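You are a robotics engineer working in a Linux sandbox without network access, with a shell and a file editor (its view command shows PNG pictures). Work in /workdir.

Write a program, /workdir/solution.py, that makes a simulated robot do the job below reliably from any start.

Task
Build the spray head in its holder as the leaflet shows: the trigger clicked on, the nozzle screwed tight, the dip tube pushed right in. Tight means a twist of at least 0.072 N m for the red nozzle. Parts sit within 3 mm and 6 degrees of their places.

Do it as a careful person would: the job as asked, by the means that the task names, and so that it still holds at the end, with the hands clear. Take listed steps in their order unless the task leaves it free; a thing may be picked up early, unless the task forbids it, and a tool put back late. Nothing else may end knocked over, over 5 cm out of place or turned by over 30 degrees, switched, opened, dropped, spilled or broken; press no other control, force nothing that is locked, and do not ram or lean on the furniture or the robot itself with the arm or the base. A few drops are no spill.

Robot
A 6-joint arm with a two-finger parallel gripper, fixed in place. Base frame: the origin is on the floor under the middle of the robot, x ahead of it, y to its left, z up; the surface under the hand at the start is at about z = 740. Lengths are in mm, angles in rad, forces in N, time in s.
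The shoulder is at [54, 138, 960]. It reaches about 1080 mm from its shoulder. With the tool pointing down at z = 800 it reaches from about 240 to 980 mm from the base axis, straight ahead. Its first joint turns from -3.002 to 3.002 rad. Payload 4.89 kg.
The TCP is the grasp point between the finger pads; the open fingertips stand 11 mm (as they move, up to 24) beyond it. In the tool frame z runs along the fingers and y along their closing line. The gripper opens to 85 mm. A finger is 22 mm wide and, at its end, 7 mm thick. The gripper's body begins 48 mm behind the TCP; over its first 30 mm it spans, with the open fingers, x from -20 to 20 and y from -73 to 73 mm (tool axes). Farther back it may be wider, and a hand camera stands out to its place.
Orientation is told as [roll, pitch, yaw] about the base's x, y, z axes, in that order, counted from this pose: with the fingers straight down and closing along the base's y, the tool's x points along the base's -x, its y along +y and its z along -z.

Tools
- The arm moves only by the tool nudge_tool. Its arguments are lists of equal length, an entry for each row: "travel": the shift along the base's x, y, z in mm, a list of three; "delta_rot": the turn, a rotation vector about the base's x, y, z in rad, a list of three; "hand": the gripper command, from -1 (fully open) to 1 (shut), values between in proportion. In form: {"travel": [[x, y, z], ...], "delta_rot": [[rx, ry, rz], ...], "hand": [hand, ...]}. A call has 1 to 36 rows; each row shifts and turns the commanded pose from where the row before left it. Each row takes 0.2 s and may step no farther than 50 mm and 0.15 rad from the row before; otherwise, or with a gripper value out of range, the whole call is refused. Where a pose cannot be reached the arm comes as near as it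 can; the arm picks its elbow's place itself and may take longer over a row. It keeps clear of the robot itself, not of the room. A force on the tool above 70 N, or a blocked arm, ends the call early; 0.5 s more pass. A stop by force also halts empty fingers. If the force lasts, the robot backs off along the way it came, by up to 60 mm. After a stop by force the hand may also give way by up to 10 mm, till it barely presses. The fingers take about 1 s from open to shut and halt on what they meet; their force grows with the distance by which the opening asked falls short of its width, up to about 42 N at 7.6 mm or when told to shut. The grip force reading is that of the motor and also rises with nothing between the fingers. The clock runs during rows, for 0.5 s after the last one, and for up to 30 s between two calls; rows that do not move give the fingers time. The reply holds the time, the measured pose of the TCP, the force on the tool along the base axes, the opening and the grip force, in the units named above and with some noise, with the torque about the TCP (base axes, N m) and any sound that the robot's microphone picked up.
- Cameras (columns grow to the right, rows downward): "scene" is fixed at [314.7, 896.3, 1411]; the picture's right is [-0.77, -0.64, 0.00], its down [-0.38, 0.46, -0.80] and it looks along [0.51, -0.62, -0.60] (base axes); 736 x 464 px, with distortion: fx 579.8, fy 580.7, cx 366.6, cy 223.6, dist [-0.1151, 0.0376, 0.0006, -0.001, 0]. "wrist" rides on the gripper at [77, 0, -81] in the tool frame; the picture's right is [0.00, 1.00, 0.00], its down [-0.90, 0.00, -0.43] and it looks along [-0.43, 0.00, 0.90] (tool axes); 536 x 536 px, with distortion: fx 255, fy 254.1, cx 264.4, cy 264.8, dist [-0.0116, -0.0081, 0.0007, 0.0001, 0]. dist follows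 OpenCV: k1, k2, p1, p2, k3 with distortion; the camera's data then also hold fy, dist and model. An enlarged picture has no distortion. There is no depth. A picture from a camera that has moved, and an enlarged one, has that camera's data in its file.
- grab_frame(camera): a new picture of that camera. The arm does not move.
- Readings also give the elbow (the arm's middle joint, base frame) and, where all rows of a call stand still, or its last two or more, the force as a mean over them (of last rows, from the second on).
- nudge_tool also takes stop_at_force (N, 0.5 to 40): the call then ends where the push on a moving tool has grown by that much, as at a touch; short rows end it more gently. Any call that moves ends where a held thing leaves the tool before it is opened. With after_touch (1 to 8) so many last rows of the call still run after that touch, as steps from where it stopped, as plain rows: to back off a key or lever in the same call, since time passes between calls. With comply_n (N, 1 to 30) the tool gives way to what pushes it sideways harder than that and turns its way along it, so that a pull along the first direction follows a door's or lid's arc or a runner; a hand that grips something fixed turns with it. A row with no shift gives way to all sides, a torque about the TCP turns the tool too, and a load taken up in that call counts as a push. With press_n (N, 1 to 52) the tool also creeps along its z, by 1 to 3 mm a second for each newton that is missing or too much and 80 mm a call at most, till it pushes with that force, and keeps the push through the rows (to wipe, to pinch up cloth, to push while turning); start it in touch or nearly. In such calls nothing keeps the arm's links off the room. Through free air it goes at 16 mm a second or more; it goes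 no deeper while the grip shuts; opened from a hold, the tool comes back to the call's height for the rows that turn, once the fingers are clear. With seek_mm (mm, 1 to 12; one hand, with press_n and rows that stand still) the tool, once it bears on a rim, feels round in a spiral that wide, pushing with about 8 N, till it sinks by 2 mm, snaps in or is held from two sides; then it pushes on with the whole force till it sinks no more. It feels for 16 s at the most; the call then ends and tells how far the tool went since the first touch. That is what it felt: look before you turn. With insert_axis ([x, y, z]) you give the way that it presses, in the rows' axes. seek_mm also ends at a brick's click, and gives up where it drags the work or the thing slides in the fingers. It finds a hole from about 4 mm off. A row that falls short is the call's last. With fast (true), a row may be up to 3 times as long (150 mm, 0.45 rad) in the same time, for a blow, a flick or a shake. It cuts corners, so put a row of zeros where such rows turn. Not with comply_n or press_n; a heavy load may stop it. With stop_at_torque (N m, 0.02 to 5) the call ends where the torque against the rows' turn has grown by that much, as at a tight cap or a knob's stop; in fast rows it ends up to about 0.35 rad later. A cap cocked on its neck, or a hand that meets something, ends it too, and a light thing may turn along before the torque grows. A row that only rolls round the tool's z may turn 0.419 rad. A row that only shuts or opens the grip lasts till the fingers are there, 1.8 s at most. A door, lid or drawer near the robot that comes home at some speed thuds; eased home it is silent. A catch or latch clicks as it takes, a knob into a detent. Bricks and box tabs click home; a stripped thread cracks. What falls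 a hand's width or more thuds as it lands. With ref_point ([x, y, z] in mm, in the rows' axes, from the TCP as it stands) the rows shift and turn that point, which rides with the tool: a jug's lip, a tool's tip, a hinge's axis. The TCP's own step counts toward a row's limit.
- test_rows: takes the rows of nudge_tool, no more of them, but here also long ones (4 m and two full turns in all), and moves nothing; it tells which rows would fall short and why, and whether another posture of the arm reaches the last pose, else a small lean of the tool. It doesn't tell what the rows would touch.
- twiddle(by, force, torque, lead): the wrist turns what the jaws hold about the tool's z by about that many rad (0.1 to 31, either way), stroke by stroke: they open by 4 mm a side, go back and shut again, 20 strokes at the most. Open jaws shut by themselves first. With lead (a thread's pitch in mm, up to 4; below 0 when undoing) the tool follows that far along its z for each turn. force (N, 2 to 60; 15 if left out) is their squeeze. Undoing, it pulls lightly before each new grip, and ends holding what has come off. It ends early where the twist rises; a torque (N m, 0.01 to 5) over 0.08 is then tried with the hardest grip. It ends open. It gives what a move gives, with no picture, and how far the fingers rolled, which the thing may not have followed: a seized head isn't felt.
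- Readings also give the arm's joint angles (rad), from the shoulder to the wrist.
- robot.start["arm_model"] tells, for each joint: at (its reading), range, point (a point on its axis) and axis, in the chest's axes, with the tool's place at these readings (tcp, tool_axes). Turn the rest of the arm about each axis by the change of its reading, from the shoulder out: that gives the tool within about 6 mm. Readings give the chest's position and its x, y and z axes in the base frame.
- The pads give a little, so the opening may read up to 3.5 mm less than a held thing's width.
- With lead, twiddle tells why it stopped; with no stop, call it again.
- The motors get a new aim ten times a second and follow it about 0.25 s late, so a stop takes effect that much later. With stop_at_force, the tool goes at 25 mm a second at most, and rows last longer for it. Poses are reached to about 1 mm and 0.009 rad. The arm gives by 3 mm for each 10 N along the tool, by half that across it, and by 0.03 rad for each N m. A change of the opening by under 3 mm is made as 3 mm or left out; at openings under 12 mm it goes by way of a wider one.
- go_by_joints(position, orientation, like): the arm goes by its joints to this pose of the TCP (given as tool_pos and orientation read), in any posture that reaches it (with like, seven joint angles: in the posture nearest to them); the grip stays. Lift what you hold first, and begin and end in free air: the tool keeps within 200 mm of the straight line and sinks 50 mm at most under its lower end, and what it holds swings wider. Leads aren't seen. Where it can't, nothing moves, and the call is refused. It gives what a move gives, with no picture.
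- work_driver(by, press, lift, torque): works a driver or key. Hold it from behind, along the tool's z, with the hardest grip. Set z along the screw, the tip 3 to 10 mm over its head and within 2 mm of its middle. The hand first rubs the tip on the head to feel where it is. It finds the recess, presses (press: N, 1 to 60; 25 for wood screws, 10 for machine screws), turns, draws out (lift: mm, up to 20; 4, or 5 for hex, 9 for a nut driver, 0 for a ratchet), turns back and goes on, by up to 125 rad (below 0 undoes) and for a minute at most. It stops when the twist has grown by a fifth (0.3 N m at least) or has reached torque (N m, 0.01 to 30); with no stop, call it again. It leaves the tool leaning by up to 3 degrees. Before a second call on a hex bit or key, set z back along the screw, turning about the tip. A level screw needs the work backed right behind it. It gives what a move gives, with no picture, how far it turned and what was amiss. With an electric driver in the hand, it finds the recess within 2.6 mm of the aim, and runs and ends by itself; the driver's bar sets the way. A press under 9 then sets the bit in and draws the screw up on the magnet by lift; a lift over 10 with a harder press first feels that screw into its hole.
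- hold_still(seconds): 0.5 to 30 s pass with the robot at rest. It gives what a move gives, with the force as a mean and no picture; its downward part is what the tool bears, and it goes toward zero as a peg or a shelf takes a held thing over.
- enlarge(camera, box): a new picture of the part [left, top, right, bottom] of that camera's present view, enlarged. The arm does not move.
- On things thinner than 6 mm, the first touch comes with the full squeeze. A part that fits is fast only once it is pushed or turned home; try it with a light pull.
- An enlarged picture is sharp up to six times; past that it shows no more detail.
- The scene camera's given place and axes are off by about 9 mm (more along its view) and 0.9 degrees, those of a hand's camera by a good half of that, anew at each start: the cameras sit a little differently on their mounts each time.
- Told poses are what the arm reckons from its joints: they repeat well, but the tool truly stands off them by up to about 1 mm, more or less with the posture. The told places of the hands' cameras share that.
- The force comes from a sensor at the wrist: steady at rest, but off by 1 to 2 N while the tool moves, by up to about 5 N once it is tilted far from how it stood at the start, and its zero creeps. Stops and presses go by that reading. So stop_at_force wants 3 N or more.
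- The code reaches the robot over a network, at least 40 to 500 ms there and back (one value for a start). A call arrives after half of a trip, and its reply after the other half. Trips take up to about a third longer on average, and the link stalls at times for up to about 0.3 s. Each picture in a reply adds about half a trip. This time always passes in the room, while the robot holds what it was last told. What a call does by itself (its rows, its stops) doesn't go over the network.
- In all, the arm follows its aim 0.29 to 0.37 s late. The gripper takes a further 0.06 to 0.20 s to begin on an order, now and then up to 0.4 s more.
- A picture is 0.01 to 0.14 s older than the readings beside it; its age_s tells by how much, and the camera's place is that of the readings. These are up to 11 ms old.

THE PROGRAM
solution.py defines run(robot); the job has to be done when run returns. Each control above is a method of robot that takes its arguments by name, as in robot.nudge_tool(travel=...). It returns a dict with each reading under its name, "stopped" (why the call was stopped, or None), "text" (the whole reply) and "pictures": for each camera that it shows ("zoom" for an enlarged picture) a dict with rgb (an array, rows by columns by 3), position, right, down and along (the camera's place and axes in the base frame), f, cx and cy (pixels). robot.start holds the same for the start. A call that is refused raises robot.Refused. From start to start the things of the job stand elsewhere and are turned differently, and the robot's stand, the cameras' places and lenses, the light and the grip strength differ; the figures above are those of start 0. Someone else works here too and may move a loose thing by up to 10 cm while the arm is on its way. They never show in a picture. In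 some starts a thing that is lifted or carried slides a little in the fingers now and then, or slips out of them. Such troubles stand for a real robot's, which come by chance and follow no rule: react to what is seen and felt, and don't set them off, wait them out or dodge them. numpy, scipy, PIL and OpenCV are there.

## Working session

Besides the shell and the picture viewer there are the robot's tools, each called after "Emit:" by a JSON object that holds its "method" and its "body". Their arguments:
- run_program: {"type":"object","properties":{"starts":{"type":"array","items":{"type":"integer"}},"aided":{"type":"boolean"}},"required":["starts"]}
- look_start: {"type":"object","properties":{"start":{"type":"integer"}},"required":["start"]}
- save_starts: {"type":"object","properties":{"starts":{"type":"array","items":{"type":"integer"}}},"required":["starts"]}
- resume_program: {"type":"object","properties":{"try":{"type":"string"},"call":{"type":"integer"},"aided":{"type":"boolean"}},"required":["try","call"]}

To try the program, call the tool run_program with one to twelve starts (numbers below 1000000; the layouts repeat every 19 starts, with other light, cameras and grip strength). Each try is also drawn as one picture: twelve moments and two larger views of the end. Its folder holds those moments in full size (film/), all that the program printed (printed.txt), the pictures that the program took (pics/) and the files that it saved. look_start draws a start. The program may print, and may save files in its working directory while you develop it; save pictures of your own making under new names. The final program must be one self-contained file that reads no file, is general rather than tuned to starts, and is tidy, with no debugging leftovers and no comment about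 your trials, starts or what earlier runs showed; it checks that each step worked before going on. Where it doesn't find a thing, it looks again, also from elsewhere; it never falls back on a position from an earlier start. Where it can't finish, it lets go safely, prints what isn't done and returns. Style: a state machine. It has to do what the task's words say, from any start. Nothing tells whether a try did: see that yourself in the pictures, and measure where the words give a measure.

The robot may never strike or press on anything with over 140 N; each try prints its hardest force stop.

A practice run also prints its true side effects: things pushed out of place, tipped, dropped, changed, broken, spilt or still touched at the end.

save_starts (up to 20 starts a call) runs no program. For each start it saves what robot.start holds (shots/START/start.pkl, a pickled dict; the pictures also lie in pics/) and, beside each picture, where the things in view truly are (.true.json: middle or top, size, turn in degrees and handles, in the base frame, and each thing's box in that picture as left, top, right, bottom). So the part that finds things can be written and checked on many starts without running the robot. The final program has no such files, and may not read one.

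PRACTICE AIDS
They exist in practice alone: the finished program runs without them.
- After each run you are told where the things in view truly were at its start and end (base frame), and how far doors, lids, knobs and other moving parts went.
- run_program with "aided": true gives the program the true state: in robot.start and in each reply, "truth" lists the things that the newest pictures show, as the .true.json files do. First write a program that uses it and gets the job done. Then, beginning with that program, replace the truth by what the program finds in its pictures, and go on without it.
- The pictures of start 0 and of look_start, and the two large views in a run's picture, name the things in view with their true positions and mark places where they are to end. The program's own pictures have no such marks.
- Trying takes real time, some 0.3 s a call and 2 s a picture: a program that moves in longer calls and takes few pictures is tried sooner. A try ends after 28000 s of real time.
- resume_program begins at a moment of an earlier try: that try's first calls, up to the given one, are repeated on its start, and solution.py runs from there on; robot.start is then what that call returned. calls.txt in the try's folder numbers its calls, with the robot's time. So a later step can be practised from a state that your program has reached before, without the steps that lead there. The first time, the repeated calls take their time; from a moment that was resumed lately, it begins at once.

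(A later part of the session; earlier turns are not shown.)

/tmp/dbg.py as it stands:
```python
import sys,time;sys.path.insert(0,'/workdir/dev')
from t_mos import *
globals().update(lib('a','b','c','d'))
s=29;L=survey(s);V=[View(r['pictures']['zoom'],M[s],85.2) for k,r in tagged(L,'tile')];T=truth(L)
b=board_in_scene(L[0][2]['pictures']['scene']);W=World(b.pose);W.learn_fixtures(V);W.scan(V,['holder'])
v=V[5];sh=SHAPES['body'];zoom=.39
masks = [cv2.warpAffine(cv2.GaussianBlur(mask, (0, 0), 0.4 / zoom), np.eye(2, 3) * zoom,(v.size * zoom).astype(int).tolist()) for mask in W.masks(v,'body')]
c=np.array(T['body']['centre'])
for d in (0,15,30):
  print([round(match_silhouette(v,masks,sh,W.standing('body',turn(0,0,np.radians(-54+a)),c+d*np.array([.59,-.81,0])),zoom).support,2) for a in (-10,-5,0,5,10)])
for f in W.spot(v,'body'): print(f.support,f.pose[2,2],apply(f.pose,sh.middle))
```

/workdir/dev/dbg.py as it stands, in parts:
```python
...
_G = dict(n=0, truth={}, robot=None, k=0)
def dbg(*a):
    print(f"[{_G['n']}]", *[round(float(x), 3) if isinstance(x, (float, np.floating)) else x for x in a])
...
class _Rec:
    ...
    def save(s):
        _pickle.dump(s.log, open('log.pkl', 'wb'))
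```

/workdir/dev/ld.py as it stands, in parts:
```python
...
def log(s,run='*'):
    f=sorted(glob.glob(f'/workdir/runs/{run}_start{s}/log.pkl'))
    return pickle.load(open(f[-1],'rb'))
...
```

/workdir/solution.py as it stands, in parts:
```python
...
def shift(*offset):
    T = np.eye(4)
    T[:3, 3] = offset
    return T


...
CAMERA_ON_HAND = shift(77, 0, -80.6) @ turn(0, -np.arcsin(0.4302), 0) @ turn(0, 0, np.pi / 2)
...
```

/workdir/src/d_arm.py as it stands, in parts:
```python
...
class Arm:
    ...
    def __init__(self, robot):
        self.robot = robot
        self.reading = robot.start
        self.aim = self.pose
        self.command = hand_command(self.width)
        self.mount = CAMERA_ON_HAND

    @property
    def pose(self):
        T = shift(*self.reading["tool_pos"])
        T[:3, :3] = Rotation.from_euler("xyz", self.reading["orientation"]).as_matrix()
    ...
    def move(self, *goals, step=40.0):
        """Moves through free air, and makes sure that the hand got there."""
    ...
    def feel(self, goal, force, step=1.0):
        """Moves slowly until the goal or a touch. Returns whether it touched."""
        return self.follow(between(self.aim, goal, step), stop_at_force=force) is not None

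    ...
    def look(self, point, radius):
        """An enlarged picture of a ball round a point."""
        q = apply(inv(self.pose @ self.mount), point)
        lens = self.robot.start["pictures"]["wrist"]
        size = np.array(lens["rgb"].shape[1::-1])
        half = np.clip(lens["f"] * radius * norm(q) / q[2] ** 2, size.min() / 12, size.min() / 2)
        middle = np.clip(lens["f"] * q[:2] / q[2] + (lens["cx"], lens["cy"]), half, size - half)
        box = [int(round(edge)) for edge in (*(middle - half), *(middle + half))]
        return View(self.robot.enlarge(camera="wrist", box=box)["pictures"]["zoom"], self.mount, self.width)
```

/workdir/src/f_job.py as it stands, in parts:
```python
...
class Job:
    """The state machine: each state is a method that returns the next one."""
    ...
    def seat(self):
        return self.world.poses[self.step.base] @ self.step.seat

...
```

```bash
cd /workdir; cat src/f_job.py dev/dbg.py dev/x1.py
```

```text
# ---------------------------------------------------------------- the job

# seat: the part's final pose on its base; clear and loose: how far out along the seat's z it
# stands free of the base, and where the fingers let go of it.
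Step = namedtuple("Step", "part base seat clear loose")
STEPS = [
    Step("body", "holder", shift(-77, 0, 24), 10, 0),
    Step("spring", "body", shift(24, 0, 18.8), 25.2, 19),
    Step("piston", "body", shift(24, 0, 32.4), 11.6, 0.3),
    Step("trigger", "body", shift(11.5, 0, 44.3), 27.7, 0),
    Step("pin", "body", shift(0, 0, 54), 18, 5.2),
    Step("nozzle", "body", shift(0, 0, 58), 14, 6),
    Step("tube", "body", COLLAR @ shift(0, 0, 8.4), 13.6, 0),
]
OPEN = 85.0


class Job:
    """The state machine: each state is a method that returns the next one."""

    def __init__(self, robot):
        self.arm = Arm(robot)
        self.world = World(board_in_scene(robot.start["pictures"]["scene"]).pose)
        self.built = []
        self.held = None
        self.hold = self.place = None
        self.setbacks = 0

    def run(self):
        state = self.calibrate
        while state:
            dbg('STATE', state.__name__, self.step.part if self.step else '')  #DBG
            try:
                state = state()
            except Setback as setback:
                dbg('SETBACK', setback)  #DBG
                return

    @property
    def step(self):
        return STEPS[len(self.built)] if len(self.built) < len(STEPS) else None

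    @property
    def seat(self):
        return self.world.poses[self.step.base] @ self.step.seat

    @property
    def loose_things(self):
        return [name for name in KINDS if name not in self.built and (name != "holder" or not self.built)]

    # ---- moving and looking

    def boxes(self):
        boxes = hand_boxes(self.arm.width, self.arm.width)
        if self.held is not None:
            corners = apply(self.held, SHAPES[self.step.part].corners)
            (left, _, back), (right, _, front) = corners.min(0), corners.max(0)
            boxes = np.r_[boxes, [(left, right, 0, abs(corners[:, 1]).max(), back, front)]]
        return boxes

    def travel(self, goal, without=None):
        self.arm.move(*Space(self.world, without).route(self.arm.aim, goal, self.boxes()) or [goal])

    def look_at(self, point, radius, height, back=0, left=0):
        self.travel(Space(self.world).viewpoint(point, height, back, left, self.boxes()))
        return self.arm.look(point, radius)

    def outline(self, view, name):
        """A picture, with everything but this thing marked as standing in the way."""
        view = copy(view)
        point = self.world.middle(name) if name in self.world.poses else self.arm.pose[:3, 3]
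        view.blockers = view.blockers + [(SHAPES[other], pose) for other, pose in self.world.poses.items()
                                         if other in KINDS and other != name and norm(self.world.middle(other) - point) < 150]
        if self.held is not None and name != self.step.part:
            view.blockers.append((SHAPES[self.step.part], view.hand @ self.held))
        return view, SHAPES[name]

    def study(self, name):
        """Looks at a thing from three sides, and updates its pose and those of its neighbours."""
        world, shape = self.world, SHAPES[name]
        point = world.middle(name)
        wide = self.look_at(point, shape.radius + 90, 250)
        for other in self.loose_things:
            if other in world.poses and wide.shows(wide.project(world.middle(other))):
                world.recheck(wide, other)
        if name not in world.poses:
            raise Setback(f"the {name} is no longer where it was")
        point, radius = world.middle(name), shape.radius + 8
        views = [self.arm.look(point, radius)] + [self.look_at(point, radius, 220, 70, left) for left in (95, -95)]
        rough = sorted(world.spot(views[0], name), key=lambda fit: -fit.support)
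        rough = [fit.pose for fit in rough if norm(apply(fit.pose, shape.middle) - point) < 20][:6]
        fits = [world.settle(name, views, pose, close=True) for pose in rough + [world.poses[name]]]
        dbg('study', name, [(round(f.support, 2), round(f.pose[2, 2], 2)) for f in fits])  #DBG
        best = max(fits, key=lambda fit: fit.support)
        if best.support < 0.55:
            world.mirages.append((name, point))
            del world.poses[name]
            raise Setback(f"what looked like the {name} is something else")
        dbg('  free fit', pp(best.pose))  #DBG
        world.poses[name] = world.levelled(name, views, best.pose)
        dbg('  levelled', pp(world.poses[name]), 'middle', world.middle(name), tr(name))  #DBG
        dov(name, views, [(shape, world.poses[name])])  #DBG

    def confirm(self, view, name):
        """Corrects a thing's place on its level from one close picture; it must not have moved far."""
        pose = self.world.poses[name]
        fit = locate([self.outline(view, name)], pose, (2, 2, 0, 0, 0, 0.02))
        dbg('confirm', name, round(fit.support, 2), (fit.pose - pose)[:3, 3], rotvec(fit.pose @ inv(pose))[2])  #DBG
        dov('confirm' + name, [view], [(SHAPES[name], fit.pose)])  #DBG
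        if fit.support < 0.45:
            raise Setback(f"the {name} has moved")
        self.world.shift_group([name] + (["holder"] + self.built if name in self.built else []), fit.pose @ inv(pose))

    def check_in_hand(self, view):
        """Measures how the part sits between the pads."""
        name = self.step.part
        seen, shape = self.outline(view, name)
        seen = seen.in_frame(view.hand)
        fit = locate([(seen, shape)], self.held, (3, 0.3, 3, 0.01, 0.12, 0.02))
        dbg('in hand', name, round(fit.support, 2), (fit.pose - self.held)[:3, 3], rotvec(fit.pose @ inv(self.held)))  #DBG
        tight = refine([(seen, shape)], self.held, np.array((3, 0.3, 0, 0.01, 0.0, 0.02)))  #DBG
        dbg('   tight', round(tight.support, 2), (tight.pose - self.held)[:3, 3], rotvec(tight.pose @ inv(self.held)))  #DBG
        dov('hand' + name, [seen], [(shape, fit.pose)])  #DBG
        if fit.support < 0.4:
            raise Setback(f"the {name} has slid in the fingers")
        self.held = tight.pose

    def line_up(self, wanted, point, radius, measure):
        """Brings the hand to the pose that wanted() gives, by pictures in which measure() is applied."""
        for _ in range(3):
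            view = self.arm.look(point, radius)
            measure(view)
            error = wanted() @ inv(view.hand)
            miss = apply(error, view.hand[:3, 3]) - view.hand[:3, 3]
            dbg('line up', miss, rotvec(error))  #DBG
            self.arm.move(error @ self.arm.aim)
            if norm(miss[:2]) < 0.6 and norm(rotvec(error)) < 0.02:
                break

    # ---- states

    def calibrate(self):
        """Finds where the camera truly sits on the hand, from pictures of the pads."""
        shots = []
        for width in (70, 30):
            self.arm.set_grip(width)
            view = self.arm.look(apply(self.arm.pose, (5, 0, 5)), width / 2 + 22)
            view = view.in_frame(view.hand)
            view.blockers = []
            shots.append((view, pads(self.arm.width)))
        self.arm.set_grip(OPEN)
        rough = search(shots, np.eye(4), (14, 12, 16, 0, 0, 0), 4)
        fit = refine(shots, rough, np.array((10, 10, 10, 0.03, 0.03, 0.03)), (9, 7, 5, 3, 2.5, 2.5))
        dbg('calibration', fit.support)  #DBG
        if fit.support < 0.7:
            raise Setback("the pads do not show clearly")
        self.arm.mount = inv(fit.pose) @ self.arm.mount
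        return self.survey

    def survey(self):
        board = self.world.poses["board"]
        tiles = [(-100, -240), (-100, 0), (-100, 240), (90, 240), (90, 0), (90, -240)]
        views = [self.look_at(apply(board, (x, y, 0)), 150, 320, 30) for x, y in tiles]
        self.world.learn_fixtures(views)
        self.world.scan(views, self.loose_things)
        return self.find

    def find(self):
        if not self.built:
            self.study("holder")
        self.study(self.step.part)
        return self.plan

    def plan(self):
        step, space = self.step, Space(self.world, self.step.part)
        poses = likenesses(step.part, self.world.poses[step.part])
        holds = sorted(filter(None, (space.best_hold(poses, grasp) for grasp in GRASPS[step.part])),
                       key=lambda hold: -hold.merit)
        seats = [raised(pose, 1.5) for pose in likenesses(step.part, self.seat @ shift(0, 0, step.loose))
                 if pose[:3, 2] @ self.seat[:3, 2] > 0.9]
        pairs = [(hold, space.best_hold(seats, hold.grasp, 1.0)) for hold in holds if hold.grasp.fits]
        pairs = [(hold.merit + place.merit, k) for k, (hold, place) in enumerate(pairs) if place], pairs
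        if pairs[0]:
            self.hold, self.place = pairs[1][max(pairs[0])[1]]
            dbg('plan', self.hold.merit, self.hold.opening, pp(self.hold.pose @ self.hold.grasp.hand), self.place.merit, pp(self.place.pose @ self.place.grasp.hand))  #DBG
            return self.pick
        raise Setback("no grasp")

    def pick(self):
        name, arm, hold = self.step.part, self.arm, self.hold
        self.world.poses[name] = hold.pose
        grip = lambda: self.world.poses[name] @ hold.grasp.hand
        hover = min(45, 12 + apply(hold.pose, SHAPES[name].corners)[:, 2].max() - apply(grip(), (0, 0, 24))[2])
        arm.set_grip(hold.opening + 10)
        self.travel(raised(grip(), hover), name)
        self.line_up(lambda: raised(grip(), hover), self.world.middle(name), SHAPES[name].radius + 8,
                     lambda view: self.confirm(view, name))
        arm.set_grip(hold.opening)
        extra = max(0, 1 - Space(self.world).over_ground(grip(), hand_boxes(hold.grasp.width, hold.opening)))
        if arm.feel(raised(arm.aim, extra - hover), 6, 3):
            raise Setback(f"the fingers met something on the way down to the {name}")
        arm.set_grip(0)
        dbg('gripped', arm.width, arm.reading['grip_force'], arm.force, arm.reading['ft_torque'])  #DBG
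        self.held = inv(raised(grip(), extra)) @ self.world.poses.pop(name)
        arm.move(raised(arm.aim, 25))
        dbg('lifted', arm.width, arm.force)  #DBG
        if not -4 < arm.width - hold.grasp.width < 1.5:
            raise Setback(f"the {name} is not between the fingers")
        return self.carry

    def carry(self):
        step, arm = self.step, self.arm
        seat = inv(self.seat) @ raised(self.place.pose, -1.5) @ shift(0, 0, -step.loose)
        lift = 14 if step.part == "tube" else 4
        above = lambda: raised(self.seat @ seat @ shift(0, 0, step.clear + 3), lift) @ inv(self.held)
        self.travel(above())

        def measure(view):
            self.confirm(view, step.base)
            self.check_in_hand(view)

        self.line_up(above, apply(self.seat, (0, 0, step.clear)), 45 if step.part in ("body", "tube", "trigger") else 30, measure)
        arm.move(raised(arm.aim, -lift))
        return self.fit

    def fit(self):
        return experiment(self)


# ---- development helpers
import pickle as _pickle, time as _time, os as _os
np.set_printoptions(precision=2, suppress=True, linewidth=170)
_G = dict(n=0, truth={}, robot=None, k=0)
def dbg(*a):
    print(f"[{_G['n']}]", *[round(float(x), 3) if isinstance(x, (float, np.floating)) else x for x in a])
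def pp(T):
    return f"{T[:3,3]} x->{np.degrees(heading(T[:3,0])):.1f} z{np.array2string(T[:3,2],precision=3)}"
def tr(name):
    t = _G['truth'].get(name)
    return '' if t is None else f"TRUE {t['centre']} yaw {t['yaw']} tilt {t['tilt']}"
def dov(tag, views, items):
    ims = []
    for v in views:
        im = np.ascontiguousarray(v.rgb).copy()
        for shape, pose in items:
            for u, w in v.edges(shape, pose, 300)[1]:
                im[int(round(w)), int(round(u))] = (255, 255, 0)
        ims.append(im)
    _G['k'] += 1
    cv2.imwrite(f"ov{_G['k']:03d}_{_G['n']}_{tag}.jpg", np.hstack(ims)[..., ::-1], [1, 92])
class _Rec:
    def __init__(s, robot):
        s._r = robot; s.start = robot.start; s.Refused = robot.Refused; s.log = [('start', {}, s._plain(robot.start))]
    def _plain(s, r):
        d = {k: v for k, v in r.items() if k != 'pictures'}
        d['pictures'] = {c: dict(p) for c, p in r['pictures'].items()}
        for t in r.get('truth') or []: _G['truth'][t['name'].split()[-1]] = t
        return d
    def __getattr__(s, name):
        def call(**k):
            r = getattr(s._r, name)(**k); _G['n'] += 1
            s.log.append((name, k, s._plain(r)))
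            if r.get('stopped'): dbg('  stopped:', r['stopped'])
            for line in r['text'].splitlines():
                if 'sound' in line or 'hear' in line: dbg('  TEXT', line)
            return r
        return call
    def save(s):
        _pickle.dump(s.log, open('log.pkl', 'wb'))

def experiment(self):
    step, arm = self.step, self.arm
    start = arm.aim.copy(); axis = self.seat[:3, 2]
    def at(out): return shift(*(axis * (out - step.clear - 3))) @ start
    def rep(tag):
        out = (arm.pose - start)[:3, 3] @ axis + step.clear + 3
        dbg(tag, 'out', out, 'aim', (arm.aim - start)[:3, 3] @ axis + step.clear + 3, 'F', arm.force, 'T', arm.reading['ft_torque'], 'w', arm.width)
    rep('begin')
    lo = {'body': -3, 'spring': step.loose, 'piston': -1, 'trigger': -4, 'pin': step.loose, 'nozzle': -2, 'tube': -5}[step.part]
    touched = arm.feel(at(lo), 4, 1.0); rep(f'touch {touched}')
    dov('touch', [arm.look(apply(self.seat, (0, 0, step.clear)), 40)], [])
    if step.part in ('trigger', 'tube'):
        for k in range(14):
            arm.follow([shift(*(-axis * 0.8)) @ arm.aim]); rep('push')
            if abs(arm.force @ axis) > 28: break
        print(arm.reading['text'])
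        arm.follow([shift(*(axis * abs(arm.force @ axis) * (0.3 if step.part != 'tube' else .15))) @ arm.aim]); rep('eased')
    if step.part == 'nozzle':
        for k in range(2):
            arm.reading = arm.robot.twiddle(by=25, force=15, torque=0.09, lead=2); arm.aim = arm.pose
            print(arm.reading['text']); rep('twiddled')
            if arm.reading['stopped']: break
        arm.command = hand_command(arm.width)
    arm.set_grip(self.place.opening)
    self.held = None
    self.world.poses[step.part] = self.seat
    self.built.append(step.part)
    arm.move(raised(arm.aim, 45))
    arm.set_grip(OPEN)
    P = self.world.middle(step.part)
    views = [self.look_at(P, SHAPES[step.part].radius + 10, 240, b, l) for b, l in ((0, 0), (70, 95), (70, -95))]
    if step.part != 'body':
        b = locate([self.outline(v, 'body') for v in views], self.world.poses['body'], (2, 2, 2, .01, .01, .03))
        dbg('body now', b.support, pp(inv(self.world.poses['holder']) @ b.pose))
        self.world.poses['body'] = b.pose
    f = locate([self.outline(v, step.part) for v in views], self.world.poses[step.part], (3, 3, 8, .03, .03, .03))
    dbg('AFTER', step.part, f.support, pp(inv(self.world.poses[step.base]) @ f.pose), tr(step.part), tr('body'))
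    dov('after' + step.part, views, [(SHAPES[step.part], f.pose)])
    if step.part != 'spring': self.world.poses[step.part] = f.pose
    return self.find if self.step else None


def run(robot):
    robot = _Rec(robot)
    try:
        Job(robot).run()
    finally:
        robot.save()
```

```bash
cd /workdir; cat runs/009_start6/printed.txt; ls runs/009_start6 runs/009_start6/film; cat runs/009_start6/calls.txt | cut -c1-200 | tail -50
```

```text
[0] STATE calibrate body
[5] calibration 0.933
[5] STATE survey body
[17] STATE find body
[24] study holder [(np.float64(0.89), np.float64(1.0))]
[24]   free fit [633.61 350.73 748.7 ] x->35.7 z[-0.  0.  1.]
[24]   levelled [633.56 350.81 749.04] x->35.7 z[-0.  0.  1.] middle [633.56 350.81 771.94] TRUE [634.0, 350.0, 772.0] yaw 36.0 tilt 0
[31] study body [(np.float64(0.87), np.float64(1.0)), (np.float64(0.47), np.float64(1.0)), (np.float64(0.87), np.float64(1.0))]
[31]   free fit [662.98 609.84 749.52] x->178.9 z[-0.001  0.     1.   ]
[31]   levelled [662.94 609.86 749.5 ] x->179.0 z[-0.  0.  1.] middle [637.95 610.31 785.5 ] TRUE [639.0, 610.0, 785.0] yaw 179.0 tilt 0
[31] STATE plan body
[31] plan 5.754 33 [665.94 609.81 793.05] x->-1.0 z[ 0. -0. -1.] 6.844 [568.57 304.16 818.09] x->-144.3 z[ 0. -0. -1.]
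[31] STATE pick body
[34] confirm body 0.85 [-0.7   0.05 -0.  ] 0.0
[34] line up [0.1  0.03 0.37] [ 0. -0.  0.]
[38] gripped 23.9 36.0 [ 0.  -0.3  0.8] [0.05, -0.01, 0.0]
[39] lifted 23.9 [ 0.2  0.1 -0.4]
[39] STATE carry body
[41] confirm holder 0.87 [0.61 0.39 0.  ] -0.001
[41] in hand body 0.77 [ 1.29  0.28 -1.07] [-0.01  0.09 -0.01]
[41]    tight 0.75 [-0.05  0.05 -0.  ] [-0. -0. -0.]
[41] line up [1.34 0.83 0.08] [ 0. -0. -0.]
[43] confirm holder 0.87 [-0.24 -0.07  0.  ] 0.001
[43] in hand body 0.71 [ 1.09  0.38 -0.89] [-0.01  0.07 -0.  ]
[43]    tight 0.76 [-0.07  0.06 -0.  ] [-0. -0.  0.]
[43] line up [-0.32 -0.28  0.19] [-0.01 -0.    0.  ]
[45] STATE fit body
[45] begin out 12.538 aim 13.0 F [0.2 0.1 0.2] T [0.01, 0.05, 0.01] w 23.9
[46]   stopped: stopped in row 4: the force on the tool changed by as much as was asked; the commanded pose now lies on the row's line, as far along as the tool got
[46] touch True out 11.138 aim 11.138 F [ 0.2 -0.1  0.6] T [0.06, 0.04, -0.01] w 23.9
[56] AFTER body 0.427 [-78.86  -0.87  27.51] x->0.6 z[0.048 0.028 0.998] TRUE [594.0, 321.0, 813.0] yaw 36.0 tilt 8 TRUE [594.0, 321.0, 813.0] yaw 36.0 tilt 8
[56] STATE find spring
[63] study spring [(np.float64(0.59), np.float64(-0.08)), (np.float64(0.6), np.float64(0.03)), (np.float64(0.77), np.float64(1.0)), (np.float64(0.75), np.float64(1.0))]
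[63]   free fit [609.69  45.34 749.68] x->-1.6 z[ 0.036 -0.054  0.998]
[63]   levelled [610.   45.2 749.4] x->-1.6 z[ 0. -0.  1.] middle [610.   45.2 756.2] TRUE [610.0, 44.0, 756.0] yaw 6.0 tilt 0
[63] STATE plan spring
[63] plan 6.757 20.2 [610.    45.19 780.85] x->-161.5 z[-0.  0. -1.] 2.724 [591.29 322.09 846.04] x->-159.5 z[-0.023 -0.05  -0.998]
[63] STATE pick spring
[66] confirm spring 0.64 [ 0.35  0.27 -0.  ] -0.013
[66] line up [ 1.89 -0.56  0.04] [-0.   -0.   -0.01]
[68] confirm spring 0.72 [-0.28  0.25  0.  ] 0.007
[68] line up [-0.35  0.9  -0.1 ] [ 0.01 -0.    0.  ]
[70] confirm spring 0.64 [ 0.22 -0.35 -0.  ] 0.02
[70] line up [-0.04 -0.09  0.1 ] [0.   0.01 0.02]
[74] gripped 12.1 37.3 [-0.4  0.5  0.4] [-0.05, -0.05, 0.0]
[75] lifted 12.1 [-0.1  0.  -0.7]
[75] STATE carry spring
[76] SETBACK a move fell short (None)
runs/009_start6:
calls.txt
film
film.png
log.pkl
ov001_24_holder.jpg
ov002_31_body.jpg
ov003_34_confirmbody.jpg
ov004_41_confirmholder.jpg
ov005_41_handbody.jpg
ov006_43_confirmholder.jpg
ov007_43_handbody.jpg
ov008_47_touch.jpg
ov009_56_afterbody.jpg
ov010_63_spring.jpg
ov011_66_confirmspring.jpg
ov012_68_confirmspring.jpg
ov013_70_confirmspring.jpg
pics
printed.txt
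solution.py

runs/009_start6/film:
00_0s.png
01_10s.png
02_21s.png
03_33s.png
04_44s.png
05_57s.png
06_71s.png
07_82s.png
08_93s.png
09_99s.png
10_111s.png
11_118s.png
27 42.4 s enlarge
28 44.4 s nudge_tool
29 44.5 s enlarge
30 46.6 s nudge_tool
31 46.7 s enlarge
32 50.3 s nudge_tool
33 55.1 s nudge_tool
34 55.2 s enlarge
35 56.6 s nudge_tool
36 57.8 s nudge_tool
37 61.6 s nudge_tool
38 63.0 s nudge_tool
39 64.4 s nudge_tool
40 70.6 s nudge_tool
41 70.7 s enlarge
42 72.3 s nudge_tool
43 72.4 s enlarge
44 74.0 s nudge_tool
45 75.2 s nudge_tool
46 76.7 s nudge_tool
47 76.8 s enlarge
48 78.3 s nudge_tool
49 79.9 s nudge_tool
50 81.7 s nudge_tool
51 83.3 s nudge_tool
52 83.4 s enlarge
53 85.1 s nudge_tool
54 85.2 s enlarge
55 87.3 s nudge_tool
56 87.5 s enlarge
57 90.4 s nudge_tool
58 90.5 s enlarge
59 90.9 s enlarge
60 92.8 s nudge_tool
61 92.9 s enlarge
62 95.1 s nudge_tool
63 95.2 s enlarge
64 99.1 s nudge_tool
65 101.3 s nudge_tool
66 101.4 s enlarge
67 102.9 s nudge_tool
68 103.0 s enlarge
69 104.5 s nudge_tool
70 104.6 s enlarge
71 106.1 s nudge_tool
72 107.3 s nudge_tool
73 109.5 s nudge_tool
74 111.1 s nudge_tool
75 112.5 s nudge_tool
76 117.6 s nudge_tool
```

View /workdir/start0/pics/000_scene.png

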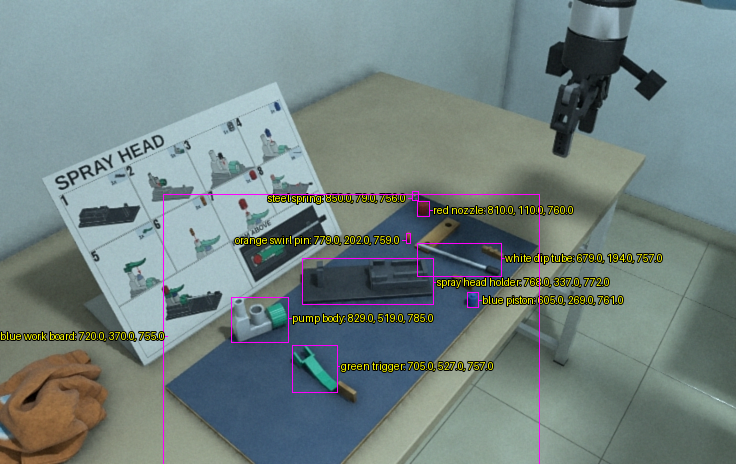

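View /workdir/runs/009_start6/ov008_47_touch.jpg

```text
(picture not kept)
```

View /workdir/runs/009_start6/ov009_56_afterbody.jpg

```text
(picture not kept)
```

View /workdir/runs/009_start6/ov001_24_holder.jpg

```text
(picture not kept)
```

```bash
cd /workdir; cat dev/ld.py; python3 -c "
import pickle,numpy as np
np.set_printoptions(precision=3,suppress=True,linewidth=170)
L=pickle.load(open('runs/009_start6/log.pkl','rb'))
for k in (37,45,46,48,75,76):
    n,a,r=L[k]
    print(k,n,{x:y for x,y in a.items() if x not in('travel','delta_rot','hand')},len(a.get('travel',[])))
    print(r['text'][:900])
n,a,r=L[76]
print(np.c_[a['travel'],a['delta_rot']])
"
```

```text
import pickle,glob,sys,os,numpy as np,cv2
sys.path.insert(0,'/workdir/dev')
def lib(*parts):
    ns={}
    src=''.join(open(f).read() for f in sorted(glob.glob('/workdir/src/*.py')) if not parts or os.path.basename(f)[0] in parts)
    open('/tmp/lib_all.py','w').write(src)
    exec(compile(src,'/tmp/lib_all.py','exec'),ns); return ns
def log(s,run='*'):
    f=sorted(glob.glob(f'/workdir/runs/{run}_start{s}/log.pkl'))
    return pickle.load(open(f[-1],'rb'))
def survey(s): return log(s,'00[67]')
def tagged(L,tag):
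    out=[]
    for i,(n,k,r) in enumerate(L):
        if n=='note' and k['tag']==tag and i+1<len(L) and L[i+1][0]=='enlarge': out.append((k,{**[x[2] for x in L[:i] if x[2] and 'tool_pos' in x[2]][-1],**L[i+1][2]}))
    return out
37 nudge_tool {'stop_at_force': 6} 15
time: 61.6
tool_pos: [666.3, 609.2, 792.9]
orientation: [0.002, 0.0, 3.129]
wrist_force: [-0.2, -0.1, 0.5]
ft_torque: [0.04, -0.04, -0.01]
width: 33.1
grip_force: 0.1
joint angles: [0.632, 1.089, 0.0, 0.799, 1.887, 1.573, -2.498]
elbow: [360.2, 228.0, 1157.1]
joints allow a turn about the tool's z of: [5.411, -0.524]
chest position: [0.1, 0.2, 960.1]
chest axes: [[1.0, 0.0, 0.0], [0.0, 1.0, 0.0], [0.0, 0.0, 1.0]]
45 nudge_tool {} 2
time: 75.2
tool_pos: [569.8, 304.1, 829.4]
orientation: [-0.003, 0.002, 0.621]
wrist_force: [0.2, 0.1, 0.2]
ft_torque: [0.01, 0.05, 0.01]
width: 23.9
grip_force: 37.1
joint angles: [0.312, 0.469, 0.0, 1.852, 2.321, 1.574, -0.309]
elbow: [241.1, 66.1, 1338.9]
joints allow a turn about the tool's z of: [3.316, -2.618]
chest position: [0.1, 0.2, 960.1]
chest axes: [[1.0, 0.0, 0.0], [0.0, 1.0, 0.0], [0.0, 0.0, 1.0]]
46 nudge_tool {'stop_at_force': 4} 16
time: 76.7
tool_pos: [569.9, 304.2, 828.0]
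orientation: [-0.003, 0.002, 0.621]
wrist_force: [0.2, -0.1, 0.6]
ft_torque: [0.06, 0.04, -0.01]
width: 23.9
grip_force: 37.2
joint angles: [0.312, 0.471, 0.0, 1.854, 2.323, 1.574, -0.309]
elbow: [242.0, 66.0, 1338.9]
joints allow a turn about the tool's z of: [3.316, -2.618]
chest position: [0.1, 0.2, 960.1]
chest axes: [[1.0, 0.0, 0.0], [0.0, 1.0, 0.0], [0.0, 0.0, 1.0]]
stopped in row 4: the force on the tool changed by as much as was asked; the commanded pose now lies on the row's line, as far along as the tool got
48 nudge_tool {} 1
time: 78.3
tool_pos: [569.9, 304.2, 828.0]
orientation: [-0.003, 0.002, 0.621]
wrist_force: [0.1, -0.2, 0.6]
mean force: [0.15, -0.1, 0.54]
ft_torque: [0.06, 0.04, 0.0]
width: 32.8
grip_force: 0.0
joint angles: [0.312, 0.471, 0.0, 1.854, 2.325, 1.574, -0.309]
elbow: [242.0, 66.0, 1338.9]
joints allow a turn about the tool's z of: [3.316, -2.618]
chest position: [0.1, 0.2, 960.1]
chest axes: [[1.0, 0.0, 0.0], [0.0, 1.0, 0.0], [0.0, 0.0, 1.0]]
75 nudge_tool {} 3
time: 112.5
tool_pos: [611.0, 44.9, 805.7]
orientation: [0.002, 0.0, 0.34]
wrist_force: [-0.1, 0.0, -0.7]
ft_torque: [0.02, 0.0, 0.0]
width: 12.1
grip_force: 36.9
joint angles: [-0.164, 0.438, 0.0, 1.991, 2.429, 1.569, -0.504]
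elbow: [238.9, -22.8, 1345.0]
joints allow a turn about the tool's z of: [3.491, -2.443]
chest position: [0.1, 0.2, 960.1]
chest axes: [[1.0, 0.0, 0.0], [0.0, 1.0, 0.0], [0.0, 0.0, 1.0]]
76 nudge_tool {} 19
time: 117.6
tool_pos: [591.0, 322.1, 873.8]
orientation: [-0.054, 0.04, 0.359]
wrist_force: [-6.0, -3.0, 37.7]
ft_torque: [-0.53, 0.37, -0.02]
width: 12.1
grip_force: 36.2
joint angles: [0.351, 0.476, 0.0, 1.688, 2.124, 1.627, -0.01]
elbow: [241.0, 73.0, 1338.0]
joints allow a turn about the tool's z of: [2.967, -2.967]
chest position: [-0.8, -0.4, 960.1]
chest axes: [[1.0, 0.0, 0.0009], [0.0, 1.0, 0.0005], [-0.0009, -0.0005, 1.0]]
[[  0.      0.     14.      0.     -0.     -0.   ]
 [  0.      0.     14.     -0.     -0.      0.   ]
 [  0.      0.     14.     -0.     -0.      0.   ]
 [  0.      0.     14.     -0.     -0.      0.   ]
 [  0.      0.     14.     -0.     -0.      0.   ]
 [  0.      0.     14.     -0.     -0.      0.   ]
 [  0.      0.      0.     -0.      0.      0.   ]
 [ -2.855  39.585   0.     -0.008   0.003   0.003]
 [ -2.855  39.585   0.     -0.008   0.003   0.003]
 [ -2.855  39.585   0.     -0.008   0.003   0.003]
 [ -2.855  39.585   0.     -0.008   0.003   0.003]
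 [ -2.855  39.585   0.     -0.008   0.003   0.003]
 [ -2.855  39.585   0.     -0.008   0.003   0.003]
 [ -2.855  39.585   0.     -0.008   0.003   0.003]
 [  0.      0.      0.      0.      0.     -0.   ]
 [  0.      0.    -10.724  -0.     -0.      0.   ]
 [  0.      0.    -10.724   0.      0.     -0.   ]
 [  0.      0.    -10.724   0.      0.     -0.   ]
 [  0.      0.      0.      0.      0.     -0.   ]]
```

```bash
cd /workdir; python3 - <<'E'
import re
s=open('src/d_arm.py').read()
s=s.replace("""        self.mount = CAMERA_ON_HAND

""","""        self.mount = CAMERA_ON_HAND
        picture = robot.start["pictures"]["wrist"]
        self.lens = picture["f"], np.array([picture["cx"], picture["cy"]]), np.array(picture["rgb"].shape[1::-1])

""")
s=s.replace("""        lens = self.robot.start["pictures"]["wrist"]
        size = np.array(lens["rgb"].shape[1::-1])
        half = np.clip(lens["f"] * radius * norm(q) / q[2] ** 2, size.min() / 12, size.min() / 2)
        middle = np.clip(lens["f"] * q[:2] / q[2] + (lens["cx"], lens["cy"]), half, size - half)
""","""        f, centre, size = self.lens
        half = np.clip(f * radius * norm(q) / q[2] ** 2, size.min() / 12, size.min() / 2)
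        middle = np.clip(f * q[:2] / q[2] + centre, half, size - half)
""")
open('src/d_arm.py','w').write(s)
s=open('src/f_job.py').read()
s=s.replace("""    def run(self):
        state = self.calibrate
        while state:
            dbg('STATE', state.__name__, self.step.part if self.step else '')  #DBG
""","""    def run(self):
        state = self.calibrate
        state = getattr(self, 'resumed', state)  #DBG
        while state:
            dstate(self, state)  #DBG
""")
open('src/f_job.py','w').write(s)
s=open('dev/dbg.py').read()
s+='''
_KLASSES = {}
def _plainify(x):
    if isinstance(x, tuple) and hasattr(x, '_fields'): return ('__nt__', type(x).__name__, [_plainify(v) for v in x])
    if type(x).__name__ in ('Arm', 'World'): return ('__ob__', type(x).__name__, {k: _plainify(v) for k, v in x.__dict__.items() if k not in ('robot', 'reading')})
    if isinstance(x, list): return [_plainify(v) for v in x]
    if isinstance(x, dict): return {k: _plainify(v) for k, v in x.items()}
    return x
def _revive(x):
    if isinstance(x, tuple) and len(x) == 3 and isinstance(x[0], str) and x[0] == '__nt__': return globals()[x[1]](*[_revive(v) for v in x[2]])
    if isinstance(x, tuple) and len(x) == 3 and isinstance(x[0], str) and x[0] == '__ob__':
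        o = object.__new__(globals()[x[1]]); o.__dict__.update({k: _revive(v) for k, v in x[2].items()}); return o
    if isinstance(x, list): return [_revive(v) for v in x]
    if isinstance(x, dict): return {k: _revive(v) for k, v in x.items()}
    return x
_STATES = {}
def dstate(job, state):
    dbg('STATE', state.__name__, job.step.part if job.step else '', f"t={job.arm.reading['time']:.0f}")
    reading = {k: v for k, v in job.arm.reading.items() if k not in ('pictures', 'truth')}
    _STATES[_G['n']] = _STATES.get(_G['n']) or _pickle.dumps((state.__name__, _plainify({k: v for k, v in job.__dict__.items() if k != 'resumed'}), reading))
RESUME = None
def run(robot):
    robot = _Rec(robot)
    try:
        if RESUME:
            import base64
            _G['n'] = RESUME[0]
            name, data, reading = _pickle.loads(base64.b64decode(RESUME[1]))
            job = object.__new__(Job); job.__dict__.update(_revive(data))
            job.arm.robot = robot; job.arm.reading = reading
            job.resumed = getattr(job, RESUME[2] or name)
        else:
            job = Job(robot)
        job.run()
    finally:
        robot.save(); _pickle.dump(_STATES, open('states.pkl', 'wb'))
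'''
s=s.replace("d['pictures'] = {c: dict(p) for c, p in r['pictures'].items()}","d['pictures'] = {c: dict(p) for c, p in r.get('pictures', {}).items()}")
open('dev/dbg.py','w').write(s)
s=open('dev/x1.py').read()
s=s[:s.index("\n\ndef run(robot)")]+"\n"
open('dev/x1.py','w').write(s)
E
cat > dev/mk.py <<'E'
#!/usr/bin/env python3
"""mk.py [-x extra.py] [RUN CALL [state]]: builds solution.py"""
import sys,glob,pickle,base64
a=sys.argv[1:]; extra=[]
while a and a[0]=='-x': extra.append(a[1]); a=a[2:]
src=''.join(open(f).read() for f in sorted(glob.glob('/workdir/src/*.py'))+['/workdir/dev/dbg.py']+extra)
if a:
    S=pickle.load(open(glob.glob(f'/workdir/runs/{a[0]}*/states.pkl')[0],'rb'))
    src+=f"\nRESUME = ({int(a[1])}, {base64.b64encode(S[int(a[1])])!r}, {a[2] if len(a)>2 else None!r})\n"
open('/workdir/solution.py','w').write(src); compile(src,'s','exec')
E
chmod +x dev/mk.py
cat > dev/x2.py <<'E'

def experiment(self):
    step, arm = self.step, self.arm
    start = arm.aim.copy(); R = self.seat[:3, :3]
    def at(out, dx=0, dy=0): return shift(*(R @ (dx, dy, out - step.clear - 3))) @ start
    def rep(tag):
        d = R.T @ (arm.pose - start)[:3, 3] + (0, 0, step.clear + 3)
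        dbg(tag, 'at', d, 'F', R.T @ arm.force, 'T', R.T @ arm.reading['ft_torque'], 'w', arm.width)
    for dx, dy in [(0, 0), (1, 0), (2, 0), (3, 0), (-1, 0), (1, 1), (1, -1), (1, .5), (1, -.5), (.5, 0), (1.5, 0)]:
        arm.move(at(13, dx, dy))
        t = arm.feel(at(6, dx, dy), 5, 0.7); rep(f'{dx},{dy} touch {t}')
        arm.move(at(13, dx, dy))
    return None
E
dev/mk.py -x dev/x2.py
```

```text
(no output)
```

Emit:
{"method": "run_program", "body": {"starts": [6], "aided": true}}

```text
start 6: the program ran to its end; ended at 131 s after 75 calls; force stops 0; side effects: sh body is still touched; picture: runs/010_start6/film.png
truly, at the start (base frame, mm): spray head holder middle [634.0, 350.0, 772.0], turned 36.0 degrees; pump body middle [639.0, 610.0, 785.0], turned 179.0 degrees; steel spring middle [610.0, 44.0, 756.0], turned 6.0 degrees; blue piston middle [741.0, 159.0, 761.0], turned -18.0 degrees; orange swirl pin middle [602.0, 115.0, 759.0], turned -53.0 degrees; white dip tube middle [541.0, 182.0, 754.0], turned -172.0 degrees; green trigger middle [529.0, 554.0, 757.0], turned 81.0 degrees; red nozzle middle [672.0, 70.0, 760.0], turned 20.0 degrees; blue work board middle [613.0, 321.0, 755.0], turned -90.0 degrees; leaflet middle [891.0, 269.0, 873.0], turned -84.0 degrees
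truly, at the end (base frame, mm): spray head holder middle [634.0, 350.0, 772.0], turned 36.0 degrees; pump body middle [592.0, 320.0, 826.0], turned 36.0 degrees; steel spring middle [610.0, 44.0, 756.0], turned 6.0 degrees; blue piston middle [741.0, 159.0, 761.0], turned -18.0 degrees; orange swirl pin middle [602.0, 115.0, 759.0], turned -53.0 degrees; white dip tube middle [541.0, 182.0, 754.0], turned -172.0 degrees; green trigger middle [529.0, 554.0, 757.0], turned 81.0 degrees; red nozzle middle [672.0, 70.0, 760.0], turned 20.0 degrees; blue work board middle [613.0, 321.0, 755.0], turned -90.0 degrees; leaflet middle [891.0, 269.0, 873.0], turned -84.0 degrees
 STATE calibrate body t=0
[5] calibration 0.932
[5] STATE survey body t=5
[17] STATE find body t=21
[24] study holder [(np.float64(0.89), np.float64(1.0))]
[24]   free fit [633.55 350.68 748.7 ] x->35.6 z[-0.  0.  1.]
[24]   levelled [633.48 350.8  749.13] x->35.6 z[-0.  0.  1.] middle [633.48 350.8  772.03] TRUE [634.0, 350.0, 772.0] yaw 36.0 tilt 0
[31] study body [(np.float64(0.86), np.float64(1.0)), (np.float64(0.47), np.float64(1.0)), (np.float64(0.87), np.float64(1.0))]
[31]   free fit [663.03 609.87 749.6 ] x->178.9 z[-0.002  0.001  1.   ]
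[31]   levelled [662.95 609.92 749.55] x->179.0 z[-0.  0.  1.] middle [637.95 610.37 785.55] TRUE [639.0, 610.0, 785.0] yaw 179.0 tilt 0
[31] STATE plan body t=48
[31] plan 5.754 33 [665.95 609.87 793.09] x->-1.0 z[ 0. -0. -1.] 6.845 [568.46 304.2  818.17] x->-144.4 z[ 0. -0. -1.]
[31] STATE pick body t=48
[34] confirm body 0.85 [-0.28 -0.23 -0.  ] 0.0
[34] line up [-0.33  0.24  0.19] [ 0. -0. -0.]
[38] gripped 23.9 36.0 [-0.2  0.1  0.6] [0.04, -0.02, -0.01]
[39] lifted 23.9 [-0.1  0.1 -0.1]
[39] STATE carry body t=66
[41] confirm holder 0.9 [0.65 0.43 0.  ] -0.001
[41] in hand body 0.73 [ 0.35  0.27 -0.63] [-0.01  0.03 -0.01]
[41]    tight 0.8 [-0.26  0.    0.  ] [-0. -0. -0.]
[41] line up [1.39 1.04 0.44] [ 0.   -0.01 -0.  ]
[43] confirm holder 0.87 [-0.21 -0.22 -0.  ] 0.0
[43] in hand body 0.62 [-0.42 -0.21  0.24] [ 0.01 -0.04  0.01]
[43]    tight 0.68 [ 0.04 -0.03 -0.  ] [ 0.  0. -0.]
[43] line up [-0.21 -0.01  0.03] [-0.  0.  0.]
[45] STATE fit body t=77
[47] 0,0 touch False at [-0.64 -1.18  6.56] F [0.05 0.58 0.2 ] T [-0.06  0.   -0.01] w 23.9
[50] 1,0 touch False at [ 0.07 -0.7   6.66] F [-0.28 -0.05 -0.1 ] T [ 0.04 -0.07 -0.01] w 23.9
[53] 2,0 touch False at [ 1.38 -1.27  7.16] F [-0.25  0.67 -0.2 ] T [-0.08 -0.03 -0.01] w 23.9
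[56] 3,0 touch False at [ 1.79 -0.7   7.46] F [0.14 0.02 0.1 ] T [0.03 0.   0.01] w 23.9
[59] -1,0 touch False at [-1.53 -1.04  7.46] F [2.34 0.17 0.8 ] T [ 0.01 -0.07 -0.03] w 23.9
[62] 1,1 touch False at [0.01 0.08 8.76] F [ 0.36 -0.87  1.3 ] T [-0.02 -0.03 -0.02] w 23.9
[65] 1,-1 touch False at [ 0.36 -2.02  9.06] F [-0.09  0.56  0.3 ] T [-0.02 -0.02  0.  ] w 23.9
[68] 1,0.5 touch False at [ 0.16 -0.4   9.16] F [0.2 0.1 0.3] T [-0.    0.03  0.  ] w 23.9
[71] 1,-0.5 touch False at [-0.1  -1.44  9.06] F [ 0.36 -0.01  0.1 ] T [0.03 0.06 0.03] w 23.9
[74] 0.5,0 touch False at [-0.61 -0.96  9.76] F [-0.13  0.34  0.  ] T [-0.02 -0.01  0.  ] w 23.9
[75] SETBACK a move fell short (None)
```

```bash
cd /workdir; python3 -c "
import pickle,numpy as np
np.set_printoptions(precision=2,suppress=True,linewidth=170)
L=pickle.load(open('runs/010_start6/log.pkl','rb'))
aim=np.array(L[0][2]['tool_pos']); prev=aim.copy()
for k,(n,a,r) in enumerate(L):
    if n=='nudge_tool':
        t=np.sum(a['travel'],0); aim=aim+t; p=np.array(r['tool_pos'])
        print(k,len(a['travel']),a.get('stop_at_force'),'sum',t,'pos-aim',p-aim,'step err',p-prev-t, r['wrist_force'], r['stopped'])
        prev=p
"
```

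```text
1 1 None sum [0. 0. 0.] pos-aim [-0.1  0.  -0.1] step err [-0.1  0.  -0.1] [-0.1, -0.1, -0.1] None
3 1 None sum [0. 0. 0.] pos-aim [-0.1  0.  -0.1] step err [0. 0. 0.] [-0.1, 0.1, -0.1] None
5 1 None sum [0. 0. 0.] pos-aim [-0.1  0.  -0.1] step err [0. 0. 0.] [-0.1, 0.2, -0.2] None
6 5 None sum [ -31.86 -126.15  -29.5 ] pos-aim [-0.34  0.05 -0.1 ] step err [-0.24  0.05  0.  ] [0.0, 0.2, 0.0] None
8 8 None sum [ -5.63 260.06   0.  ] pos-aim [-0.11  0.68 -0.1 ] step err [0.23 0.64 0.  ] [0.0, -0.2, -0.5] None
10 8 None sum [ -7.51 250.25   0.  ] pos-aim [-0.4   0.64  0.  ] step err [-0.29 -0.05  0.1 ] [0.4, 0.0, -0.1] None
12 7 None sum [204.6   -0.37  12.41] pos-aim [ 0.01 -0.59  0.09] step err [ 0.4  -1.23  0.09] [0.3, -0.1, 0.7] None
14 8 None sum [  -3.99 -256.89  -12.41] pos-aim [-0.8  -0.21  0.2 ] step err [-0.81  0.39  0.11] [0.0, 0.3, 0.3] None
16 8 None sum [   2.59 -255.87    0.  ] pos-aim [-0.3  -0.83 -0.1 ] step err [ 0.51 -0.63 -0.3 ] [-0.1, 0.4, 0.2] None
18 9 None sum [-26.26 293.13 -70.  ] pos-aim [-0.44 -0.56 -0.3 ] step err [-0.14  0.27 -0.2 ] [0.0, 0.0, 0.0] None
21 5 None sum [-101.39   60.37  -30.  ] pos-aim [-0.15 -0.73 -1.1 ] step err [ 0.29 -0.17 -0.8 ] [0.3, 0.3, 0.5] None
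23 6 None sum [  73.76 -175.1     0.  ] pos-aim [ 0.19 -1.04 -0.4 ] step err [ 0.34 -0.3   0.7 ] [0.2, -0.1, 0.3] None
25 11 None sum [ 18.7  389.43  42.41] pos-aim [ 0.19 -1.37 -0.91] step err [-0.   -0.33 -0.51] [0.6, -0.2, 0.8] None
28 5 None sum [-110.61   34.19  -42.41] pos-aim [ 0.2  -1.06 -0.8 ] step err [0.01 0.31 0.11] [0.1, 0.2, 0.3] None
30 6 None sum [ 116.87 -149.8     0.  ] pos-aim [ 0.03 -2.06 -0.9 ] step err [-0.17 -1.   -0.1 ] [-0.2, 0.4, 0.2] None
32 1 None sum [0. 0. 0.] pos-aim [-0.17 -1.66 -0.9 ] step err [-0.2  0.4  0. ] [0.0, 0.3, 0.1] None
33 20 None sum [-36.12  70.11 -50.01] pos-aim [ 0.75 -0.97 -0.19] step err [0.92 0.69 0.71] [-0.4, 0.3, 0.4] None
35 2 None sum [-0.33  0.24  0.19] pos-aim [-0.02 -1.21 -0.59] step err [-0.77 -0.24 -0.39] [0.1, 0.0, 0.6] None
36 1 None sum [0. 0. 0.] pos-aim [-0.02 -1.21 -0.49] step err [0.  0.  0.1] [-0.2, 0.0, 0.2] None
37 15 6 sum [  0.   0. -45.] pos-aim [ 0.98 -1.11 -0.39] step err [1.  0.1 0.1] [0.1, 0.0, 0.1] None
38 1 None sum [0. 0. 0.] pos-aim [ 0.78 -1.01 -0.29] step err [-0.2  0.1  0.1] [-0.2, 0.1, 0.6] None
39 3 None sum [ 0.  0. 25.] pos-aim [ 0.48 -1.11 -0.19] step err [-0.3 -0.1  0.1] [-0.1, 0.1, -0.1] None
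40 26 None sum [ -97.16 -305.91   15.39] pos-aim [-0.46 -1.6  -0.37] step err [-0.94 -0.49 -0.19] [-0.2, -0.1, 0.2] None
42 2 None sum [1.39 1.03 0.45] pos-aim [-0.35 -1.63 -0.02] step err [ 0.11 -0.03  0.35] [-0.1, 0.0, -0.3] None
44 2 None sum [-0.21  0.    0.02] pos-aim [-0.14 -1.63 -0.34] step err [ 0.21 -0.   -0.32] [0.0, 0.2, 0.0] None
45 2 None sum [ 0.  0. -4.] pos-aim [-0.24 -1.53 -0.44] step err [-0.1  0.1 -0.1] [-0.1, -0.2, 0.0] None
46 2 None sum [0. 0. 0.] pos-aim [-0.24 -1.53 -0.34] step err [0.  0.  0.1] [0.1, -0.1, 0.1] None
47 11 5 sum [ 0.  0. -7.] pos-aim [ 0.16 -1.33  0.56] step err [0.4 0.2 0.9] [-0.3, 0.5, 0.2] None
48 2 None sum [-0. -0.  7.] pos-aim [-0.04 -1.33 -0.14] step err [-0.2  0.  -0.7] [0.0, 0.1, -0.2] None
49 2 None sum [0.81 0.58 0.  ] pos-aim [-0.45 -1.01  0.26] step err [-0.41  0.32  0.4 ] [0.0, 0.1, -0.1] None
50 11 5 sum [ 0.  0. -7.] pos-aim [-0.35 -1.11  0.66] step err [ 0.1 -0.1  0.4] [-0.2, -0.2, -0.1] None
51 2 None sum [-0. -0.  7.] pos-aim [-0.35 -1.11  0.66] step err [0. 0. 0.] [0.0, 0.3, -0.1] None
52 2 None sum [0.81 0.58 0.  ] pos-aim [-0.06 -2.1   0.46] step err [ 0.29 -0.98 -0.2 ] [-0.3, 0.2, -0.1] None
53 11 5 sum [ 0.  0. -7.] pos-aim [ 0.24 -1.4   1.16] step err [0.3 0.7 0.7] [-0.6, 0.4, -0.2] None
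54 2 None sum [-0. -0.  7.] pos-aim [-0.06 -2.    0.66] step err [-0.3 -0.6 -0.5] [-0.1, -0.1, -0.4] None
55 2 None sum [0.81 0.58 0.  ] pos-aim [-0.88 -1.38  0.66] step err [-0.81  0.62 -0.  ] [-0.3, 0.4, -0.3] None
56 11 5 sum [ 0.  0. -7.] pos-aim [-0.58 -1.28  1.46] step err [0.3 0.1 0.8] [0.1, 0.1, 0.1] None
57 2 None sum [-0. -0.  7.] pos-aim [-0.68 -1.38  1.26] step err [-0.1 -0.1 -0.2] [-0.4, 0.1, -0.6] None
58 2 None sum [-3.25 -2.33 -0.  ] pos-aim [-0.02 -1.55  1.36] step err [ 0.65 -0.17  0.1 ] [-0.2, 0.4, -0.4] None
59 11 5 sum [ 0.  0. -7.] pos-aim [ 0.18 -1.15  1.46] step err [0.2 0.4 0.1] [1.8, 1.5, 0.8] None
60 2 None sum [-0. -0.  7.] pos-aim [-0.52 -0.95  1.26] step err [-0.7  0.2 -0.2] [-0.4, -0.1, 0.0] None
61 2 None sum [1.04 1.98 0.  ] pos-aim [-0.77 -1.43  1.56] step err [-0.24 -0.48  0.3 ] [-0.6, 0.2, 0.1] None
62 11 5 sum [ 0.  0. -7.] pos-aim [-0.27 -1.33  2.76] step err [0.5 0.1 1.2] [0.8, -0.5, 1.3] None
63 2 None sum [-0. -0.  7.] pos-aim [-0.47 -1.63  1.96] step err [-0.2 -0.3 -0.8] [-0.3, 0.5, -0.4] None
64 2 None sum [ 1.16 -1.63  0.  ] pos-aim [-0.83 -1.2   1.96] step err [-0.36  0.43 -0.  ] [-0.2, 0.2, 0.1] None
65 11 5 sum [ 0.  0. -7.] pos-aim [ 0.07 -1.2   3.06] step err [ 0.9 -0.   1.1] [-0.4, 0.4, 0.3] None
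66 2 None sum [-0. -0.  7.] pos-aim [-0.23 -1.3   2.26] step err [-0.3 -0.1 -0.8] [-0.2, -0.1, -0.1] None
67 2 None sum [-0.87  1.22 -0.  ] pos-aim [ 0.14 -1.42  2.36] step err [ 0.37 -0.12  0.1 ] [-0.2, 0.1, -0.2] None
68 11 5 sum [ 0.  0. -7.] pos-aim [-0.16 -1.22  3.16] step err [-0.3  0.2  0.8] [0.1, 0.2, 0.3] None
69 2 None sum [-0. -0.  7.] pos-aim [-0.16 -1.22  2.46] step err [ 0.   0.  -0.7] [0.0, 0.1, 0.0] None
70 2 None sum [ 0.58 -0.81  0.  ] pos-aim [-0.44 -1.51  2.56] step err [-0.28 -0.29  0.1 ] [0.3, 0.5, 0.0] None
71 11 5 sum [ 0.  0. -7.] pos-aim [-0.34 -1.41  3.06] step err [0.1 0.1 0.5] [0.3, 0.2, 0.1] None
72 2 None sum [-0. -0.  7.] pos-aim [-0.64 -1.31  3.46] step err [-0.3  0.1  0.4] [-0.1, 0.1, -0.1] None
73 2 None sum [-0.7   0.12 -0.  ] pos-aim [-0.34 -1.32  3.26] step err [ 0.3  -0.02 -0.2 ] [0.2, -0.1, 0.0] None
74 11 5 sum [ 0.  0. -7.] pos-aim [-0.34 -1.42  3.76] step err [-0.  -0.1  0.5] [-0.3, 0.2, 0.0] None
75 2 None sum [-0. -0.  7.] pos-aim [-0.44 -1.42  4.06] step err [-0.1  0.   0.3] [-0.4, 0.2, -0.1] None
```

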